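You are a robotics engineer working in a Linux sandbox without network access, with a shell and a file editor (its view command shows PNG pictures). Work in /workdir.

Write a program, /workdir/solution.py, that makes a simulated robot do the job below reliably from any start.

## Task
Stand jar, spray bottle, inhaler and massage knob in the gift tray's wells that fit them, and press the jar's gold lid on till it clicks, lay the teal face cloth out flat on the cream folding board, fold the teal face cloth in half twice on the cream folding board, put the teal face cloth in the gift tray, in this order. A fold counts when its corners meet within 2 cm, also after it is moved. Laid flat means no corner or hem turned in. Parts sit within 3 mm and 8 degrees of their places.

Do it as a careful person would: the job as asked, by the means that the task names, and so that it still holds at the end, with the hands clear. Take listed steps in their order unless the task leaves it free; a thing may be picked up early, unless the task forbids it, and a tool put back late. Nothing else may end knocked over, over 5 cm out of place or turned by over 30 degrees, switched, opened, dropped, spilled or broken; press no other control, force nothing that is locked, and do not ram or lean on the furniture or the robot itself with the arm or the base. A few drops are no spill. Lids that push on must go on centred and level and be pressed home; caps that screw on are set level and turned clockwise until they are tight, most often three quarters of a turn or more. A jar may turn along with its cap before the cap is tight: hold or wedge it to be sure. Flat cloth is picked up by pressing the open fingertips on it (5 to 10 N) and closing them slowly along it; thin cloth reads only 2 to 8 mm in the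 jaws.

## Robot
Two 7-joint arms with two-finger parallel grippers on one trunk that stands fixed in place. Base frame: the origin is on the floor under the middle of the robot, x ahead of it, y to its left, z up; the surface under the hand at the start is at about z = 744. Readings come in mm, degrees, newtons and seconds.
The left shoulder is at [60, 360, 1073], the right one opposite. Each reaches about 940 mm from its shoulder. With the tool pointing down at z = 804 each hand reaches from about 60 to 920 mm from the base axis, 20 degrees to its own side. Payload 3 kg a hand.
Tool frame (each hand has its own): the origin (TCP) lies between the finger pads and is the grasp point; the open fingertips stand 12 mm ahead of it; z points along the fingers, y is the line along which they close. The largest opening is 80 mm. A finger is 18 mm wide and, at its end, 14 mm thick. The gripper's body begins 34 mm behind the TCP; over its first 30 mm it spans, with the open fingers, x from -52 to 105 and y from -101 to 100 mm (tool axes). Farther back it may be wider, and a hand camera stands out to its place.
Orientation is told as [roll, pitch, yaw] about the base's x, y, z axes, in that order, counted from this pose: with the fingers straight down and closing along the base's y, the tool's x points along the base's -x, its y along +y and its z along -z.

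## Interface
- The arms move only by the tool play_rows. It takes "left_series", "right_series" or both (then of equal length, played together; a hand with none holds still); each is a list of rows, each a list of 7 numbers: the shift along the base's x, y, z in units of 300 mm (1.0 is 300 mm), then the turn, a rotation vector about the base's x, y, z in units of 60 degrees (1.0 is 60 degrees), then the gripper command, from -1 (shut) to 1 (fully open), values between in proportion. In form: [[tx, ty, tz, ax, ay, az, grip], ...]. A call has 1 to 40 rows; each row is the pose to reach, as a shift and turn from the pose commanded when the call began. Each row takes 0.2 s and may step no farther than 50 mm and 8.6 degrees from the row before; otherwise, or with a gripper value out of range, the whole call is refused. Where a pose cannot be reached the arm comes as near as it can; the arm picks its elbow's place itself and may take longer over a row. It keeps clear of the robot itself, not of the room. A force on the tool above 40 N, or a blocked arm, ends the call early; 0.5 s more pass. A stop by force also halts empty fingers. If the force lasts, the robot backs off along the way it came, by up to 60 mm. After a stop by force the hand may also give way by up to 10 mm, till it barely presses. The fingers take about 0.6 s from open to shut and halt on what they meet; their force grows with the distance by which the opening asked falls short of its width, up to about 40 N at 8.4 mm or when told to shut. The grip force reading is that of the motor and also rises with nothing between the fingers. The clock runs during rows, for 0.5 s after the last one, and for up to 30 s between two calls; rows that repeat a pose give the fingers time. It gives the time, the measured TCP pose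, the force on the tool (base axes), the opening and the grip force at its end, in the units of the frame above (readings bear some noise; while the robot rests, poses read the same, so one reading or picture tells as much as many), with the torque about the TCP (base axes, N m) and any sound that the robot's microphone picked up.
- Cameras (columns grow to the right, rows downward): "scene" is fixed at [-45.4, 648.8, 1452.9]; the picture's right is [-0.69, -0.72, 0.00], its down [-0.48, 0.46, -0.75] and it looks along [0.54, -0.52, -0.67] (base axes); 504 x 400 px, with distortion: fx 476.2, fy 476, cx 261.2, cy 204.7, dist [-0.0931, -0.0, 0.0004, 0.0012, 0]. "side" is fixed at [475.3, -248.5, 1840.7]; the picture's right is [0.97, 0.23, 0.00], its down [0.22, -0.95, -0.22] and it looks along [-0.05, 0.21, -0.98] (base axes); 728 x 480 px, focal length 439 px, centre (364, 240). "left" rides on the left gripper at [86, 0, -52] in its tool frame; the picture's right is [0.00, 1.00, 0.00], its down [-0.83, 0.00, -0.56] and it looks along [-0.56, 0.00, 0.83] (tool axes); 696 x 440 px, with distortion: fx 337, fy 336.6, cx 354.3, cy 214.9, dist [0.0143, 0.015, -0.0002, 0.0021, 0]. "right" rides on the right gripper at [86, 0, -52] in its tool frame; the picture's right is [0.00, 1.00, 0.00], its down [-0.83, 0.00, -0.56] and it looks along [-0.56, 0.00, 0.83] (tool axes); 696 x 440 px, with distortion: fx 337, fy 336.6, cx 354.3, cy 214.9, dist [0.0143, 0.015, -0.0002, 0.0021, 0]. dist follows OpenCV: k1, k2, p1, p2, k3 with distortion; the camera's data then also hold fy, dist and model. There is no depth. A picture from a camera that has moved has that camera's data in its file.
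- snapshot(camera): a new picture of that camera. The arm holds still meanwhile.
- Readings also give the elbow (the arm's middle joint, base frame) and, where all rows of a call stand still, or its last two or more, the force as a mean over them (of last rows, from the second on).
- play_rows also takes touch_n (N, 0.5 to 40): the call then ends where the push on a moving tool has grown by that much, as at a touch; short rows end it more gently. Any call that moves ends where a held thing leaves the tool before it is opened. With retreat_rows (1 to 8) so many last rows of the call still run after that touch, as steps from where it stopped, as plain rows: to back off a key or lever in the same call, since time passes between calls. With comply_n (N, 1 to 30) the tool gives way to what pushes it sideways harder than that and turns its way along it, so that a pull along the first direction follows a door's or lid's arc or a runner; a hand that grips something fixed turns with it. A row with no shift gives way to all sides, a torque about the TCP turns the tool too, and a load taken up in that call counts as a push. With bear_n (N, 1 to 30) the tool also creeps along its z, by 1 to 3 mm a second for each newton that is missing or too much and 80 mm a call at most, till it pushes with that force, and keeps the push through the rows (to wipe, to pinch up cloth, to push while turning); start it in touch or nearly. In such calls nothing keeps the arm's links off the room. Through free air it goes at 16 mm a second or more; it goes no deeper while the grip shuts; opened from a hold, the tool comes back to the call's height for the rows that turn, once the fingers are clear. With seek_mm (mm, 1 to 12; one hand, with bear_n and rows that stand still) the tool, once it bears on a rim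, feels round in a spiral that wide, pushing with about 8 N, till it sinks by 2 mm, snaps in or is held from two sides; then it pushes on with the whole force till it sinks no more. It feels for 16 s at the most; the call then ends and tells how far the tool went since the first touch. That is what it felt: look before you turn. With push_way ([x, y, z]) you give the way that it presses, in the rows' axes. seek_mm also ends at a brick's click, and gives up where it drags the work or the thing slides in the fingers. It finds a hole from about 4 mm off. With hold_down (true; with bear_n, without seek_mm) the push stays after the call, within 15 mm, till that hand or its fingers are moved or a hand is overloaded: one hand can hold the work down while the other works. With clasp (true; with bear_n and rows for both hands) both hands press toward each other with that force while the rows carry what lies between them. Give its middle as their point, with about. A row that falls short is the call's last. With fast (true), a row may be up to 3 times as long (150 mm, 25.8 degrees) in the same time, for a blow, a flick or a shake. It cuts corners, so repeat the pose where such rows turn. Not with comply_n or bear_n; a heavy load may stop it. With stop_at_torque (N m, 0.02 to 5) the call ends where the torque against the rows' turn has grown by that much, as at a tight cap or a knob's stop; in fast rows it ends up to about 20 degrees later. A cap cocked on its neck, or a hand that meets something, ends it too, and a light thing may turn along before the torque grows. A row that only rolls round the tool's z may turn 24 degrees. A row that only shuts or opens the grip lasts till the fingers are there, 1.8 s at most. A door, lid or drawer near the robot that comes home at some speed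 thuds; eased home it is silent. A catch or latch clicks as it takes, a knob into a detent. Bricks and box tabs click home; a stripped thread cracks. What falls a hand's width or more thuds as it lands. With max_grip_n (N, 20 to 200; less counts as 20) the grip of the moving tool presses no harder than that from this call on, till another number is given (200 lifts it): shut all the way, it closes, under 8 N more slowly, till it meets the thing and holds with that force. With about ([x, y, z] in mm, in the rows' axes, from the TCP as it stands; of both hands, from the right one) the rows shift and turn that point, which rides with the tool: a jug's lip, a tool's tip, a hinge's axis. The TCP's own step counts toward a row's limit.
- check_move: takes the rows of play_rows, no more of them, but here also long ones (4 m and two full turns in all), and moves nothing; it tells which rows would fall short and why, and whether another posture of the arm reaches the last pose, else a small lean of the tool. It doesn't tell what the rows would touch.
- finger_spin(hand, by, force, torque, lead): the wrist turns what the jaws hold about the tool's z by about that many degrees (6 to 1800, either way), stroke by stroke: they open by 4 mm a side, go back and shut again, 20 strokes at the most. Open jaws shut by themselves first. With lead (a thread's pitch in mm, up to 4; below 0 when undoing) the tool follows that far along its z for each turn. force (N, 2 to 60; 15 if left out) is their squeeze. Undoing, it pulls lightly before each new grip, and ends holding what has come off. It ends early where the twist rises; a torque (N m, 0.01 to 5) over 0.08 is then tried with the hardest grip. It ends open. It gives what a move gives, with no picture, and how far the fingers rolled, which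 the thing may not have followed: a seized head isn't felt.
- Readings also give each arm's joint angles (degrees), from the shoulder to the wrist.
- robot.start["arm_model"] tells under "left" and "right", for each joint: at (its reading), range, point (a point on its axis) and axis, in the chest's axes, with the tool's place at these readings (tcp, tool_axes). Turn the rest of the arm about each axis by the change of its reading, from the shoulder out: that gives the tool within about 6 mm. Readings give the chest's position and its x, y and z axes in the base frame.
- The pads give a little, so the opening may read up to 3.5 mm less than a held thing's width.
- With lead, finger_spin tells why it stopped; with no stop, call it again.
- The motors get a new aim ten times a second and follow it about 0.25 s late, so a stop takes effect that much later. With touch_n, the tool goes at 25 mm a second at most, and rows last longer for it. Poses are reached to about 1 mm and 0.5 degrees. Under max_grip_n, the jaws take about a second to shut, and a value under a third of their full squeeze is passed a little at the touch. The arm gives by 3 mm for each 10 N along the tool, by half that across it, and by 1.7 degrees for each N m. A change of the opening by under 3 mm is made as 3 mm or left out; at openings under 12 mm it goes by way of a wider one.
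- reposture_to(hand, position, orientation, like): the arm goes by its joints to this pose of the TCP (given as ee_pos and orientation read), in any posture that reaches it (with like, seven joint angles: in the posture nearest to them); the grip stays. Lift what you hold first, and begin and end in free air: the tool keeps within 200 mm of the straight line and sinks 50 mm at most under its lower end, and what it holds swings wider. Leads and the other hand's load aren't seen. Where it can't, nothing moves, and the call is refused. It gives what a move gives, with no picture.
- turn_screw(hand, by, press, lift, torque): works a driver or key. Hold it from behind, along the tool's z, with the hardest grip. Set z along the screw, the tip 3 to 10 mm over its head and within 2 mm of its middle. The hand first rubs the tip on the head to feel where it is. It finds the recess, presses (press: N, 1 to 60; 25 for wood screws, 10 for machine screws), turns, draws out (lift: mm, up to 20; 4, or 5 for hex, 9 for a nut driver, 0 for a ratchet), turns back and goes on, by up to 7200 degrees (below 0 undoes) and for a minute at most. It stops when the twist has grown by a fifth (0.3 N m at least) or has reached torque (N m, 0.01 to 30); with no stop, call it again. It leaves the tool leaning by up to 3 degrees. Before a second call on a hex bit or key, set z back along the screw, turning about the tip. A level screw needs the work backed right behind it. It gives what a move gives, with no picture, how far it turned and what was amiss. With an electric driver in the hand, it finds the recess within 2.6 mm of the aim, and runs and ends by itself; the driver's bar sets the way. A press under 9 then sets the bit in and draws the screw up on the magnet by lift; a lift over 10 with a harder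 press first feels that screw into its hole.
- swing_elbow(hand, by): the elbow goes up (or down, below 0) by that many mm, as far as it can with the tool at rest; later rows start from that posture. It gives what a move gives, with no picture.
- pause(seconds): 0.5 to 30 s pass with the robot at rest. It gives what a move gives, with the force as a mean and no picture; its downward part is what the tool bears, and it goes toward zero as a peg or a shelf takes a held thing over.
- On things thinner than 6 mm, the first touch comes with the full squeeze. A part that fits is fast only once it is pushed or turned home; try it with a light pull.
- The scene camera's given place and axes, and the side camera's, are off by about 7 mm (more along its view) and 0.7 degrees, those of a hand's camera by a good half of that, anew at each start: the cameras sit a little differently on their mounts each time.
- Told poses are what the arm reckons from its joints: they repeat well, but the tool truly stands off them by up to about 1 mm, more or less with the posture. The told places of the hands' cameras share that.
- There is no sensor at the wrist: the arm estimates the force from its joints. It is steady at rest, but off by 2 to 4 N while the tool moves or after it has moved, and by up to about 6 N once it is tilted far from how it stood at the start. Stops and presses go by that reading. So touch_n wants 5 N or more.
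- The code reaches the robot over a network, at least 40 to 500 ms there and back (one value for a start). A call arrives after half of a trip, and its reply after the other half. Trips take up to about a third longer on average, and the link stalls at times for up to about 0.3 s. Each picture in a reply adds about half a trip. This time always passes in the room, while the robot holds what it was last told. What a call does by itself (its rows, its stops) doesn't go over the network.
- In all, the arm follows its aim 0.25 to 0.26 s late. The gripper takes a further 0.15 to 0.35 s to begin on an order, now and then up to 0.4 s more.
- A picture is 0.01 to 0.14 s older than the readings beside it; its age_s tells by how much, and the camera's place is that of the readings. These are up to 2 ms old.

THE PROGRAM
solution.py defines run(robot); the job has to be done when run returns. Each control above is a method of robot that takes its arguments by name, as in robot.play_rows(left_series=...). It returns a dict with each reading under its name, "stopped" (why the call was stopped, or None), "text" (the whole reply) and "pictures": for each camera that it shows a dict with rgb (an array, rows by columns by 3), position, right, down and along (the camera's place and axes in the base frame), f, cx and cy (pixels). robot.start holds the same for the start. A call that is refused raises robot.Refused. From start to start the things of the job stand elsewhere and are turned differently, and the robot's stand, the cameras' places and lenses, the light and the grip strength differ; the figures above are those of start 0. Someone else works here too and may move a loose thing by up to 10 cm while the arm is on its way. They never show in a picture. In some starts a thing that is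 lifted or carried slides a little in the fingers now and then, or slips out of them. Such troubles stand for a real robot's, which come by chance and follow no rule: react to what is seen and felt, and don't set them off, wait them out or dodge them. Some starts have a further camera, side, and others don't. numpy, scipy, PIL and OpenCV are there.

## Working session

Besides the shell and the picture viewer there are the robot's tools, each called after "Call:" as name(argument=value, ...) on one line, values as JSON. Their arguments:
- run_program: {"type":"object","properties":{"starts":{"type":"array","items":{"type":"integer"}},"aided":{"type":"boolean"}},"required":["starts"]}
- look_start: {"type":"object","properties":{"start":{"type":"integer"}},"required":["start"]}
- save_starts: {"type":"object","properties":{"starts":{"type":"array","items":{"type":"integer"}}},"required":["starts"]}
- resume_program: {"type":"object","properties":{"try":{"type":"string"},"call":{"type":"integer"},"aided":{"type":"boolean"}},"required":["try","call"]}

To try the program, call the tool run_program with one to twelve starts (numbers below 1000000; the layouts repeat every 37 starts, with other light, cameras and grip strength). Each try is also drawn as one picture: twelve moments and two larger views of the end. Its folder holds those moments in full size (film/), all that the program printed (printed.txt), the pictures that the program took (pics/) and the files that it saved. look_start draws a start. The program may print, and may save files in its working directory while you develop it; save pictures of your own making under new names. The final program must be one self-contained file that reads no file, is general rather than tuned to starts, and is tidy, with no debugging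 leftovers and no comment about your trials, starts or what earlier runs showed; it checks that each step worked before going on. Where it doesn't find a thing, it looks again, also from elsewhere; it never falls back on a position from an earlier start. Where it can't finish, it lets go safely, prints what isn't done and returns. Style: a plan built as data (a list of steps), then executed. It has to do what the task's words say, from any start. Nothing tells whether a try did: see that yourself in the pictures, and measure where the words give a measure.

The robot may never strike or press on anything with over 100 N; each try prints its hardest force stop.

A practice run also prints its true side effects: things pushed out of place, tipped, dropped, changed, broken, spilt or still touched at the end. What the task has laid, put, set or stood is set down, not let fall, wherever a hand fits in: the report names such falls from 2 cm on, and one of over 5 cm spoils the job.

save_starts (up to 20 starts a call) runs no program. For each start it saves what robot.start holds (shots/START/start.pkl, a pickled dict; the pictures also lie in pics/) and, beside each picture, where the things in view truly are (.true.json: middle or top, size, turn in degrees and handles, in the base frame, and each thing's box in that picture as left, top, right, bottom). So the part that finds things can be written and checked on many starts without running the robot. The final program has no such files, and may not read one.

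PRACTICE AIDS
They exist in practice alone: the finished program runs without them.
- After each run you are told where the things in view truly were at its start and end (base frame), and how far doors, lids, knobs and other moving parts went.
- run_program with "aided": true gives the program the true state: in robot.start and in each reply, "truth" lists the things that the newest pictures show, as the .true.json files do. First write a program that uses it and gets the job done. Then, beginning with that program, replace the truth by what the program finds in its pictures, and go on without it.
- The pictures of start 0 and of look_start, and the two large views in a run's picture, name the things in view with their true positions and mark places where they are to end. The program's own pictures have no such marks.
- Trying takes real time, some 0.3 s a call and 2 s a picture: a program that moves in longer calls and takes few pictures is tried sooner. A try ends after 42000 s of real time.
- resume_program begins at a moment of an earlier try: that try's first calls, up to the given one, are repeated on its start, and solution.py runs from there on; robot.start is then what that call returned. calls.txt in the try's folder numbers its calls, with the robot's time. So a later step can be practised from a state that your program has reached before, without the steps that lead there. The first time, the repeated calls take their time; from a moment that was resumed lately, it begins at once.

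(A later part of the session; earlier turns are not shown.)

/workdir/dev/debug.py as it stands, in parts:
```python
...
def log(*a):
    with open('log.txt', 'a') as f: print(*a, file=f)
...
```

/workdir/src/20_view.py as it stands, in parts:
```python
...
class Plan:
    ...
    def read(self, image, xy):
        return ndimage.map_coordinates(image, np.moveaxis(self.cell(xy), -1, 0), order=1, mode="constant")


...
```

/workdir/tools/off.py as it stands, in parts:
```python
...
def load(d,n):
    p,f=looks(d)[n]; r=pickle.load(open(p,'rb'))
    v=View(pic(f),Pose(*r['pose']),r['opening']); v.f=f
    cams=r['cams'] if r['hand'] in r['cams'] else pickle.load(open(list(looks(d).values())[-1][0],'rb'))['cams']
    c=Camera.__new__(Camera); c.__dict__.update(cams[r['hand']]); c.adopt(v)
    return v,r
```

```bash
cd /workdir && cat > scratch/t104.py <<'E'
import re,sys,glob,itertools,numpy as np,pickle
np.set_printoptions(precision=0,suppress=True,linewidth=200)
def sp(c): return max(np.linalg.norm(a[:2]-b[:2]) for a,b in itertools.combinations(c,2))
rows=[]
for f in sorted(glob.glob('/workdir/runs/04[48]_*/log.txt')):
    L=open(f).read().split('\n'); name=f.split('/')[3].replace('_start','.'); c=None; S={}
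    for i,l in enumerate(L):
        m=re.match(r'#(\d+) look \w+ \((\[\[.*?\]\])',l)
        if m: c=np.array(eval(m[2])); n=int(m[1])
        for k in ('> fold_once','< fold_once','< fold_again','< stow','< even_out'):
            if l.startswith(k): S[k]=c
        if l.startswith('< even_out'):
            r=pickle.load(open(f[:-7]+f'v{n:03d}.pkl','rb')); side=r['extra']['side']; ty=np.radians(r['tray'][1])
            flat=S['> fold_once']; near=flat[:,0]<flat[:,0].mean(); moved=np.linalg.norm((S['< fold_again']-S['< fold_once'])[:,:2],axis=1)>150
            order=[np.flatnonzero((near==a)&(moved==b))[0] for a,b in ((0,0),(1,0),(1,1),(0,1))]   # bottom to top
            out=np.array([np.cos(ty),np.sin(ty)]); out*=np.sign(out[1]); ah=side*np.array([out[1],-out[0]])
            v=lambda c,a:(lambda x:x-x.mean())(c[order,:2]@a)
            rows.append((name,side,v(S['< fold_again'],np.array([1,0])),v(S['< stow'],ah),v(c,ah),v(c,out),sp(c)))
for r in sorted(rows,key=lambda r:r[2][2:].sum()): print(r[0],r[1],'f2',r[2],'st',r[3],'end v',r[4],'u',r[5],'%.0f'%r[6])
np.set_printoptions(precision=1)
for k in (2,3,4,5): a=np.array([r[k] for r in rows]); print(a.mean(0),a.std(0))
x=np.array([r[2][2:].sum() for r in rows]); y=np.array([r[4][2:].sum() for r in rows]); print(np.polyfit(x,y,1))
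E
python3 scratch/t104.py
```

```text
044.133 1 f2 [ 9.  3. -4. -9.] st [ 9. -1. -3. -4.] end v [ 9. -1. -3. -4.] u [ 0.  1.  1. -2.] 13
048.138 1 f2 [  8.   4.  -0. -12.] st [ 5.  2. -1. -6.] end v [ 5.  2. -1. -5.] u [ 1.  1.  1. -3.] 11
048.135 1 f2 [ 3.  4. -4. -4.] st [-2.  4. -5.  4.] end v [-2.  3. -6.  4.] u [ 1.  0.  1. -3.] 11
048.145 1 f2 [ 5.  2. -1. -7.] st [ 5.  2. -4. -3.] end v [ 5.  2. -4. -4.] u [-2.  1.  2. -2.] 10
044.118 1 f2 [ 4.  2. -2. -4.] st [ 2.  5. -4. -2.] end v [ 2.  5. -6. -1.] u [-1. -0.  4. -4.] 12
048.136 1 f2 [ 4.  2.  0. -8.] st [ 7.  1. -3. -5.] end v [ 7.  1. -4. -4.] u [-3.  2.  2. -2.] 11
048.143 1 f2 [ 4.  2. -2. -6.] st [ 8.  2. -5. -5.] end v [ 8.  2. -6. -5.] u [-3.  1.  3. -1.] 16
048.141 1 f2 [ 4.  2. -2. -5.] st [ 6. -1. -6.  0.] end v [ 5.  1. -7.  0.] u [ 3.  0.  4. -7.] 13
044.114 1 f2 [ 4.  2. -0. -6.] st [ 1. -6.  1.  4.] end v [ 1. -6.  0.  4.] u [ 2.  2.  2. -7.] 13
044.123 1 f2 [ 1.  3. -2. -1.] st [-0.  3. -5.  1.] end v [ 0.  4. -6.  1.] u [ 3. -0.  3. -6.] 11
044.132 1 f2 [ 3.  0. -2. -1.] st [ 3. -2. -5.  4.] end v [ 3. -1. -6.  4.] u [ 0.  3.  3. -6.] 13
048.144 1 f2 [ 3. -0. -1. -1.] st [ 6. -1. -7.  2.] end v [ 6. -1. -8.  2.] u [ 2.  2.  2. -5.] 14
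044.119 1 f2 [-0.  2.  2. -3.] st [ 2. -1. -1.  0.] end v [ 2. -1. -1. -1.] u [-2.  2.  2. -3.] 5
044.126 1 f2 [ 3. -2. -3.  1.] st [10. -1. -7. -3.] end v [10. -1. -8. -2.] u [-5.  0.  3.  2.] 20
044.118 1 f2 [ 4. -3.  0. -1.] st [ 5. -1. -3. -1.] end v [ 8. -3. -4. -1.] u [ 4.  5. -2. -8.] 15
048.134 1 f2 [ 2. -1.  0. -1.] st [ 3. -4. -3.  3.] end v [ 5. -3. -3.  2.] u [ 1.  2.  2. -5.] 8
048.138 1 f2 [ 3. -2. -0. -0.] st [-3. -2. -0.  5.] end v [-3. -2. -1.  6.] u [ 3.  1.  2. -6.] 13
048.142 1 f2 [ 2. -1.  3. -3.] st [ 1. -7.  4.  2.] end v [ 1. -6.  3.  2.] u [ 0.  0.  0. -1.] 9
044.122 -1 f2 [ 2. -4.  4. -2.] st [-1. -1. -4.  6.] end v [-1. -2. -4.  7.] u [-8.  6.  7. -5.] 16
044.121 1 f2 [-1. -3.  0.  4.] st [-3. -4. -1.  9.] end v [-3. -5. -2.  9.] u [ 1.  2.  2. -6.] 16
048.139 1 f2 [-2. -4.  6.  2.] st [-5. -3.  4.  5.] end v [-4. -3.  3.  5.] u [ 2.  2.  2. -6.] 13
044.112 1 f2 [-4. -7.  6.  6.] st [-9. -9.  6. 12.] end v [-8. -9.  6. 12.] u [-1.  3.  2. -3.] 22
[ 2.8  0.1 -0.2 -2.7] [3.  3.  2.6 4. ]
[ 2.2 -1.1 -2.5  1.3] [4.8 3.3 3.4 4.6]
[ 2.6 -1.  -3.   1.4] [4.7 3.5 3.6 4.5]
[-0.   1.7  2.3 -4. ] [2.9 1.5 1.6 2.4]
[1.  1.2]
```

```bash
cd /workdir; wc -l src/*; cat src/70_fold.py
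```

```text
   143 src/10_head.py
   302 src/20_view.py
   291 src/30_things.py
   162 src/35_cloth.py
   163 src/40_arms.py
   278 src/50_room.py
   213 src/60_job.py
   323 src/65_rigid.py
   396 src/70_fold.py
    40 src/90_run.py
  2311 total


# ---------------------------------------------------------------- spreading, folding and stowing the cloth

ROUNDS = 20
MEETING_ONCE, MEETING_TWICE, MEETING_STOWED = 23.0, 19.0, 16.5      # how far apart the tips of a good fold are seen
CREASE_TO_TIP = 142.0
MOST_BUCKLE = 24.0  # how far the longest layer may be pushed up the tray's wall
HALF, QUARTER = (156, 302), (158, 158)      # the sides of the folded cloth

FIRST_SKEW = 10.0   # the first fold is made askew, since the second one leaves its outer layer short

# A pinch: the jaws' opening; how far inside the edge its middle lies; the roll that brings the outer finger down
# beside the layers; how far it draws the cloth toward the edge; how far beyond the TCP the edge falls when let go;
# and the least width that the jaws read with all layers in them.
Bite = namedtuple("Bite", "opening depth roll drag lead least")
RIDGE = Bite(CLOTH_BITE, 0, 0, 0, 0, 2)
ONE_LAYER = Bite(CLOTH_BITE, 16, 4, 12, 32, 2)
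CORNER_TIP = Bite(32.0, 12, 5, 10, 23, 2)
TWO_LAYERS = Bite(CLOTH_BITE, 16, 8, 15, 31, 6.4)
FOUR_LAYERS = Bite(56.0, 24, 12, 0, 43, 10.2)

Handling = namedtuple("Handling", "cost pinches bite paths")     # each path begins with the pose of its pinch


def has_sides(box, sides):
    return bool((np.abs(np.linalg.norm(box[1:3] - box[:2], axis=1) - sides) < 20).all())


def best(plans, good_enough=45):
    """The first of these plans that is good enough, else the best."""
    found = []
    for plan in plans:
        found.append(plan)
        if plan.cost < good_enough:
            break
    return min(found, key=first)


class Folder(Packer):
    """Handles the cloth: each move is planned from a fresh picture, and judged by the next."""

    def __init__(self, robot):
        super().__init__(robot)
        self.cloth = None
        self.misses = []
        self.side = None        # where the second fold leaves the corners: 1 at the left, -1 at the right
        self.ahead = None       # in the tray, the direction of the cloth that lay ahead on the board

    def see_cloth(self, near=None):
        """Look straight down on the whole cloth."""
        room = self.room
        if near is None:
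            near = np.mean([block[:2] for block in room.cloth], 0) if room.cloth else room.board
        for _ in range(3):
            cloth = self.note_cloth(self.view_of(at_height(near, BOARD_Z), 450)) \
                or self.search(self.note_cloth, near - room.board, "face cloth")
            aside, near = dist(cloth.middle, near), cloth.middle
            if aside < (90 if cloth.whole else 10):
                break
        self.cloth = cloth
        return cloth

    def misgiving(self, pinch):
        return sum(60 for place in self.misses if dist(place, pinch.edge) < 20)

    def handling(self, pinches, ways, bite=ONE_LAYER):
        """The best way for hands to make these pinches and pass these (point, turn about the vertical)."""
        options = {hand: [] for hand in pinches}
        for hand, pinch in pinches.items():
            for yaw, (cost, pose) in {yaw: (cost, pose) for cost, yaw, pose in self.room.pinching(hand, pinch, bite)[::-1]}.items():
                if all(max(abs(yaw), abs(yaw + change)) <= MOST_YAW for _, change in ways[hand]):
                    costs, poses = zip(*(self.room.reaching(hand, point, yaw + change) for point, change in ways[hand]))
                    options[hand].append((cost + self.misgiving(pinch) + max(costs), [pose, *poses]))
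        found = [Handling(math.inf, pinches, bite, None)]
        for choice in itertools.product(*options.values()):
            paths = {hand: path for hand, (_, path) in zip(options, choice)}
            gap = min(hands_apart(dict(zip(paths, poses)), bite.opening) for poses in zip(*paths.values())) if len(paths) > 1 else 99
            if gap > 18:
                found.append(Handling(sum(map(first, choice)) + max(45 - gap, 0), pinches, bite, paths))
        return min(found, key=first)

    def pinch(self, plan):
        """Take hold of the cloth. Returns whether all hands of the plan have it."""
        arms, poses = self.arms, {}
        if len(plan.paths) == 1:
            self.park(OTHER[next(iter(plan.paths))])
        for hand in sorted(plan.paths, key=lambda hand: -dist(arms.pose(hand).p, PARK[hand].p)):
            edge, inward = plan.pinches[hand]
            if self.follow(hand, shifted(plan.paths[hand][0], 90 * UP), plan.bite.opening):
                self.misses += 4 * [edge]
                return False
            close = sight_cloth(arms.look(hand), edge - 70, edge + 70, 400)
            found = close and (edge if plan.bite is RIDGE and close.covers(edge[None]) else close.pinch_near(edge).edge)
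            log('pinch error', close and found - edge) #DBG
            if close is None or dist(found, edge) > 16:
                self.misses.append(edge)
                return False
            poses[hand] = shifted(plan.paths[hand][0], at_height(inward * ((found - edge) @ inward), 0))
        arms.move({hand: [shifted(pose, 22 * UP)] for hand, pose in poses.items()})
        for hand, pose in poses.items():
            arms.go(hand, shifted(pose, -6 * UP), touch_n=5)
        for shares in ((1, 1, 1, 0.7, 0.4, 0, 0), (0, 0), (0, 0)):
            if not arms.play({hand: [(arms.pose(hand), plan.bite.opening * share) for share in shares] for hand in poses}, bear_n=6):
                break
        missed = [plan.pinches[hand].edge for hand in poses if arms.width(hand) < plan.bite.least]
        if missed:
            self.misses += missed
            arms.move({hand: [shifted(arms.pose(hand), 10 * UP)] for hand in poses})
            self.release(poses, plan.bite.opening)
        return not missed

    def release(self, hands, opening):
        arms = self.arms
        arms.play({hand: [(arms.pose(hand), opening)] for hand in hands})
        arms.move({hand: [shifted(arms.pose(hand), 90 * UP)] for hand in hands}, step=30.0)

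    def handle(self, plan, halt=None, step=30.0):
        """Pinch, carry and let go as planned, resting at the pose `halt`. Returns whether all went through."""
        arms = self.arms
        if plan.cost == math.inf:
            raise Trouble("the hands find no way to take the face cloth")
        if not self.pinch(plan):
            return False
        stop = None
        if halt:
            stop = arms.move({hand: path[1:halt + 1] for hand, path in plan.paths.items()}, step=step)
            if not stop:
                arms.play({hand: [(path[halt], 0.0)] * 5 for hand, path in plan.paths.items()})
        if not stop:
            stop = arms.move({hand: path[(halt or 0) + 1:] for hand, path in plan.paths.items()}, step=step)
        if stop and any(arms.width(hand) > 2 for hand in plan.paths):
            arms.move({hand: [shifted(arms.pose(hand), 30 * UP), shifted(path[-1], 70 * UP), shifted(path[-1], 15 * UP)]
                       for hand, path in plan.paths.items()}, step=step)
        self.release(plan.paths, plan.bite.opening)
        self.misses.clear()
        return not stop

    # Spreading. Hung from any point, the cloth trails a corner; hung from a corner, the opposite one; hung from a
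    # corner and from a point beside the opposite one, two neighbouring corners; and hung from these it is flat.

    def flat_middle(self):
        return self.room.board + (-22, np.clip((170 - self.room.board[1]) / 4, -22, 22))

    def lay_flat(self):
        moves = ((self.sheet_plans, self.flat_middle()), (self.triangle_plans, self.room.board + (-60, 30)),
                 (self.trail_plans, self.room.board + (-60, 50)))
        near, history = None, []
        for _ in range(ROUNDS):
            cloth = self.see_cloth(near)
            tips = cloth.square()
            if tips is not None and (np.abs(tips - self.room.board) < BOARD_HALF).all():
                cost, self.side = min(self.foldings(tips))
                if cost < math.inf:
                    return True
            for plans, place in moves:
                plan = None if history[-3:] == [plans] * 3 else min(plans(cloth), key=first, default=None)
                if plan and plan.cost < 650:
                    history.append(plans)
                    near = place if self.handle(plan, halt=3) else None
                    break
            else:
                history.clear()
        raise Trouble("the face cloth did not come to lie flat")

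    def drape(self, pinches, span, depth, end):
        """Lift the cloth with both hands `span` apart, and draw it from the table's near edge up to `end`."""
        line = pinches["left"].edge - pinches["right"].edge
        change, start = wrap(90 - heading(line)), self.room.low[0] - 10
        middle = (pinches["left"].edge + pinches["right"].edge) / 2
        ways = {}
        for hand, (edge, inward) in pinches.items():
            y = end[1] + SIDE[hand] * span / 2
            halfway = (middle + (start, end[1])) / 2 + SIDE[hand] * np.linalg.norm(line) / 2 * direction(90 - change / 2)
            ways[hand] = [(at_height(edge + 15 * inward, BOARD_Z + 80), 0), (at_height(halfway, BOARD_Z + 0.8 * depth), change / 2)]
            ways[hand] += [(np.array([x, y, BOARD_Z + height]), change) for x, height in (
                (start, depth + 30), (start + 100, depth - 35), (max(end[0] - 90, start + 150), 85), (end[0], 26))]
        return self.handling(pinches, ways)

    def sheet_plans(self, cloth):
        """Take a corner, and the one at the other end of its hem."""
        for corner, hem in itertools.product(cloth.corners, (0, 1)):
            along, inward = corner.hems[hem], corner.hems[1 - hem]
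            ends = [(50 * (other_hem != hem) + 50 * (other.hems[1 - other_hem] @ inward < 0.3), other.tip, other.pinch(other_hem))
                    for other in cloth.corners for other_hem in (0, 1) if -other.hems[other_hem] @ unit(other.tip - corner.tip) > 0.8]
            ends += [(120, bulge.edge, bulge) for bulge in cloth.bulges()[:3] if unit(bulge.edge - corner.tip) @ along > 0.96]
            for doubt, tip, pinch in ends:
                length, line = dist(tip, corner.tip), unit(tip - corner.tip)
                doubt += CLOTH_SIDE - length + 2 * max(55 - cloth.hem_run(corner, 1 - hem), 0)
                if line @ along > 0.8 and 0.72 < length / CLOTH_SIDE < 1.04 and abs(line[1]) > 0.35 and doubt < 220:
                    pinches = dict(zip(HANDS, sorted((corner.pinch(hem), pinch), key=lambda p: -p.edge[1])))
                    plan = self.drape(pinches, CLOTH_SIDE - 2 * CORNER_INSET - 10, CLOTH_SIDE - 20,
                                      self.flat_middle() + (CLOTH_SIDE / 2 - ONE_LAYER.lead, 0))
                    yield plan._replace(cost=plan.cost + doubt)

    def triangle_plans(self, cloth):
        """Take one end of a long-drawn cloth, and its edge beside the other end."""
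        left, right = sorted(cloth.ends(), key=lambda pinch: -pinch.edge[1])
        if dist(left.edge, right.edge) < 1.12 * CLOTH_SIDE or unit(left.edge - right.edge)[1] < 0.35:
            return
        for hand, end, other in (("right", right, left), ("left", left, right)):
            places = [(200, end.edge + 80 * spin(angle) @ unit(other.edge - end.edge)) for angle in (-40, 40)]
            for corner, hem in itertools.product(cloth.corners, (0, 1)):
                run = min(cloth.hem_run(corner, hem) - 15, 100)
                if dist(corner.tip, end.edge) < 45 and run >= 45:
                    places.append((2 * (100 - run), corner.tip + run * corner.hems[hem]))
            for doubt, place in places:
                beside = cloth.pinch_near(place)
                span = max(dist(other.edge, beside.edge) - 25, CLOTH_SIDE)
                end = self.room.board + (60, span / 2 - 90) - np.clip((self.room.board[1] - 75) / 150, 0, 1) * np.array([45, 55])
                plan = self.drape({hand: beside, OTHER[hand]: other}, span, 250, end)
                yield plan._replace(cost=plan.cost + doubt + 50 * (hand == "left"))

    def trail_plans(self, cloth):
        """Take a corner, a bulge or any of the cloth, and draw it out from the board's near right to its far left."""
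        start, way = self.room.board + (-175, -140), direction(62)
        holds = [(0, Pinch(corner.tip + 4 * corner.hems.sum(0), unit(corner.hems.sum(0))), ONE_LAYER) for corner in cloth.corners]
        holds += [(100 + 15 * rank, pinch, ONE_LAYER) for rank, pinch in enumerate(cloth.bulges()[:5])]
        holds += [(300, Pinch(cloth.middle + 30 * way, -way), RIDGE) for way in ring(8)]
        for (penalty, pinch, bite), hand, share in itertools.product(holds, HANDS, (1.0, 0.7)):
            if share < 1 and plan.cost < math.inf:
                continue
            for extra, change in ((0, wrap(heading(-way) - heading(pinch.inward))), (30, wrap(heading(way) - heading(pinch.inward), 180))):
                ways = [(at_height(pinch.edge + 20 * pinch.inward, BOARD_Z + 90), 0),
                        (at_height(0.7 * pinch.edge + 0.3 * start, BOARD_Z + 390), change / 2)]
                ways += [(at_height(start + share * along * way, BOARD_Z + height), change)
                         for along, height in ((0, 430), (20, 370), (130, 345), (270, 255), (370, 130), (415, 34))]
                plan = self.handling({hand: pinch}, {hand: ways}, bite)
                yield plan._replace(cost=plan.cost + penalty + extra + 400 * (1 - share))
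            if plan.cost < 40 and hand == HANDS[0] and share == 1:
                return

    # Folding and stowing.

    def turn_over(self, pinches, targets, bite, height):
        """Bring pinched edges over onto their targets, letting go at that height."""
        ways = {}
        for hand, (edge, inward) in pinches.items():
            start, end = edge + 16 * inward, targets[hand] - (bite.drag + bite.lead) * unit(targets[hand] - edge)
            ways[hand] = [(at_height(start + share * (end - start), BOARD_Z + up), 0)
                          for share, up in ((0.1, 65), (0.35, 105), (0.65, 105), (0.92, height + 30), (1, height))]
        return self.handling(pinches, ways, bite)

    def first_fold(self, tips, side):
        """Both hands bring the near corners onto the far ones. The second fold is to go to that side."""
        pinches, targets = {}, {}
        for hand, (near, far, other) in zip(HANDS, (tips[[3, 2, 0]], tips[[0, 1, 3]])):
            inset = CORNER_INSET * unit(other - near)
            pinches[hand] = Pinch(near + inset, unit(far - near))
            beyond = 4.0 if side == SIDE[hand] else 1.5
            targets[hand] = far + inset + side * FIRST_SKEW * unit(tips[2] - tips[1]) + beyond * unit(far - near)
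        return self.turn_over(pinches, targets, CORNER_TIP, 28)

    def second_folds(self, box, side):
        """One hand brings a short edge onto the one at that side, holding it near its two corners."""
        ahead = unit(box[1] - box[0])
        for inset, hand in itertools.product((45, 60, 30, 80, 100), HANDS):
            edge, target = (box[1:3] - inset * ahead)[::side]
            plan = self.turn_over({hand: Pinch(edge, unit(target - edge))}, {hand: target + 4 * ahead}, TWO_LAYERS, 36)
            yield plan._replace(cost=plan.cost + 2 * abs(inset - 45))

    def towing(self, hand, pinch, ways):
        """The best way to pass these (point, turn about the vertical, roll) at the slant of the pinch, lest the layers shear."""
        found, blocks = [Handling(math.inf, {hand: pinch}, FOUR_LAYERS, None)], self.room.hard_blocks()
        for cost, yaw, pose in self.room.pinching(hand, pinch, FOUR_LAYERS):
            if all(abs(yaw + change) <= MOST_YAW for _, change, _ in ways):
                poses = [Pose(point, turn(UP, change) @ turn(at_height(across(pinch.inward), 0), roll) @ pose.R) for point, change, roll in ways]
                cost += self.misgiving(pinch) + max(self.room.crowding(hand, pose, CLOTH_BITE, blocks) for pose in poses)
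                found.append(found[0]._replace(cost=cost, paths={hand: [pose, *poses]}))
        return min(found, key=first)

    def stowings(self, box, side):
        """One hand takes the folded cloth by its last fold and tows it in over the tray's rim, which draws each layer taut."""
        tray, spine = self.room.tray, (box[:2] if side > 0 else box[2:]).mean(0)
        middle, inward = tray.point(COMPARTMENT), unit(box.mean(0) - spine)
        end = dist(spine, box.mean(0)) - FOUR_LAYERS.lead
        entry, *others = sorted((direction(tray.yaw + angle) for angle in (0, 180, 90)), key=lambda way: way[1])
        courses = [(0, entry, 260), (25, entry, 190), *((150, way, 130) for way in (entry, *others))]
        for (penalty, way, run_up), ease, off_middle in itertools.product(courses, (0, 10), (0, 18, -18)):
            change, shift = wrap(heading(way) - heading(-inward)), off_middle * unit(box[1] - box[0])
            ways = [(at_height(spine + shift + along * inward, BOARD_Z + height), 0, 0) for along, height in ((45, 100), (70, 215))]
            ways += [(at_height(middle + spin(change) @ shift + along * way, TRAY_FLOOR_Z + height), change, roll) for along, height, roll in (
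                (-run_up, 215, 0), (-run_up, 178, 0), (-0.62 * run_up, 122, 0), (-0.33 * run_up, 85, 4),
                (end - 24, 62 + ease / 2, 12), (end - ease / 2, 36 + ease, 12 + ease / 2))]
            for hand in self.nearest_hands((spine + middle) / 2):
                plan = self.towing(hand, Pinch(spine + shift, inward), ways)
                yield plan._replace(cost=plan.cost + penalty + 2 * ease + abs(off_middle))

    def foldings(self, tips):
        """For each side to which the second fold may go, what the folding and stowing of a flat cloth would cost."""
        half = np.array([tips[:2].mean(0), tips[1], tips[2], tips[2:].mean(0)]) - 10 * unit(tips[1] - tips[0])
        for side in (-1, 1):
            quarter = (half + half[[3, 2, 2, 3] if side > 0 else [0, 1, 1, 0]]) / 2 - 10 * side * unit(tips[2] - tips[1])
            costs = [self.first_fold(tips, side).cost, best(self.second_folds(half, side)).cost, best(self.stowings(quarter, side)).cost]
            yield sum(costs), side

    def see_tips(self, box, corner):
        """Look down on a corner of the folded cloth, as steeply as the wall allows, for the tips of its layers."""
        tip, views = at_height(box[corner], BOARD_Z + 17), []
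        for hand, yaw, back in itertools.product(HANDS, (0, 90, -90), (0, 30, 60, 90)):
            pose = self.room.viewpoint(hand, tip - (back, 0, 0), 210, yaw)
            if pose is not None:
                aside = dist((pose.p + pose.R @ CAMERA_SPOT)[:2], tip[:2])
                views.append((aside + abs(yaw) / 2 + max(30 - reach_left(hand, pose), 0) + dist(tip, SHOULDER[hand]) / 20, hand, pose))
        _, hand, pose = min(views, key=first)
        self.travel(hand, pose)
        return layer_tips(self.arms.look(hand), box, corner, tip[2])

    def see_stack(self, box):
        """The tips of the twice folded cloth. A half that lies hidden under the other shows by its crease."""
        corner, outline = 1 + (self.side > 0), self.cloth.outline
        ahead, out = unit(box[1] - box[0]), unit(box[corner] - box[3 - corner])
        hidden = (outline[(box[corner] - outline) @ out < 50] @ ahead).min() + CREASE_TO_TIP
        tips = self.see_tips(box, corner)
        if tips and hidden < (tips @ ahead).min():
            tips.append(np.mean(tips, 0) + (hidden - np.mean(tips @ ahead)) * ahead)
        log('stack', round(min(scatter(tips), 99), 1), len(tips)) #DBG
        return np.array(tips)

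    def see_box(self, near, ahead=(1, 0)):
        box = self.see_cloth(near).box(ahead)
        log('box', *box, dist(box[0], box[1]), dist(box[1], box[2]), self.cloth.area) #DBG
        return box

    def fold_once(self):
        tips = self.cloth.square()
        self.handle(self.first_fold(tips, self.side), step=24.0)
        box = self.see_box(tips[1:3].mean(0) - (70, 0))
        return has_sides(box, HALF) and all(scatter(self.see_tips(box, corner)) < MEETING_ONCE for corner in (1, 2))

    def fold_again(self):
        box = self.cloth.box((1, 0))
        for _ in range(3):
            done = self.handle(best(self.second_folds(box, self.side)), step=24.0)
            box = self.see_box(box.mean(0) + (0, done * self.side * CLOTH_SIDE / 4))
            if done or not has_sides(box, HALF):
                break
        return has_sides(box, QUARTER) and scatter(self.see_stack(box)) < MEETING_TWICE

    def see_stowed(self, margin):
        """Whether the folded cloth lies in the tray's compartment, to within that margin."""
        tray = self.room.tray
        box = self.see_box(tray.point(COMPARTMENT), self.ahead)
        log('inside', np.abs(tray.local(self.cloth.outline) - COMPARTMENT).max(0)) #DBG
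        return has_sides(box, QUARTER) and (np.abs(tray.local(self.cloth.outline) - COMPARTMENT) < COMPARTMENT_HALF + margin).all()

    def stow(self):
        box = self.cloth.box((1, 0))
        self.see_tray()
        for _ in range(3):
            plan = best(self.stowings(box, self.side))
            if self.handle(plan, halt=4, step=24.0):
                break
            box = self.see_box(box.mean(0))
            if not has_sides(box, QUARTER):
                return False
        (path,) = plan.paths.values()
        self.ahead = spin(angles_of(path[-1].R)[0] - angles_of(path[0].R)[0]) @ (box[1] - box[0])
        self.see_tray()
        return self.see_stowed(18)

    def slide(self, box, shift, change):
        """Shift the folded cloth, and turn it about its middle, under the shut fingertips. Its layers go as one."""
        arms, room, ways = self.arms, self.room, []
        for hand, yaw in itertools.product(HANDS, (0, 45, -45, 90, -90)):
            cost, start = room.reaching(hand, at_height(box.mean(0), BOARD_Z + 27), yaw)
            end = Pose(start.p + at_height(shift, 0), turn(UP, change) @ start.R)
            ways.append((cost + room.crowding(hand, end, 0, room.hard_blocks()) + abs(yaw) / 10, hand, start, end))
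        cost, hand, start, end = min(ways, key=first)
        if cost == math.inf or self.travel(hand, shifted(start, 35 * UP), 0.0):
            return
        arms.go(hand, shifted(start, 12 * UP))
        arms.go(hand, shifted(start, -10 * UP), touch_n=5)
        sunk = arms.pose(hand).p - start.p
        arms.play({hand: [(shifted(between(start, end, share), sunk), 0.0) for share in (0, *np.linspace(0, 1, 11), 1)]},
                  bear_n=4, push_way=[0, 0, -1])
        arms.go(hand, shifted(arms.pose(hand), 50 * UP), step=20.0)

    def even_out(self):
        """Slide the cloth against the wall that its corners face, till the shortest layer has come up with the others."""
        tray, box = self.room.tray, self.cloth.box(self.ahead)
        before = self.see_stack(box)
        if not len(before):
            return False
        facing = self.side * unit(box[2] - box[1])
        change = wrap(tray.yaw - heading(facing), 90)
        out = spin(change) @ facing
        wall = (tray.point(COMPARTMENT) - box.mean(0)) @ out + COMPARTMENT_HALF[0]
        tip_gaps, edge_gaps = (wall - (points - box.mean(0)) @ facing for points in (before, box))
        self.slide(box, min(tip_gaps.max() - 2, edge_gaps.min() + MOST_BUCKLE) * out, change)
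        after = self.see_stack(self.cloth.box(self.ahead)) if self.see_stowed(12) else []
        if not len(after):
            return False
        sideways = max(np.ptp(before @ across(facing)), np.ptp(after @ across(out)))
        log('EVEN', round(change), tip_gaps, edge_gaps.min().round(), 'M', round(scatter(before)), 'u', np.ptp(after @ out).round(1), 'v', sideways.round(1)) #DBG
        return math.hypot(0.8 * np.ptp(after @ out), sideways) < MEETING_STOWED
```

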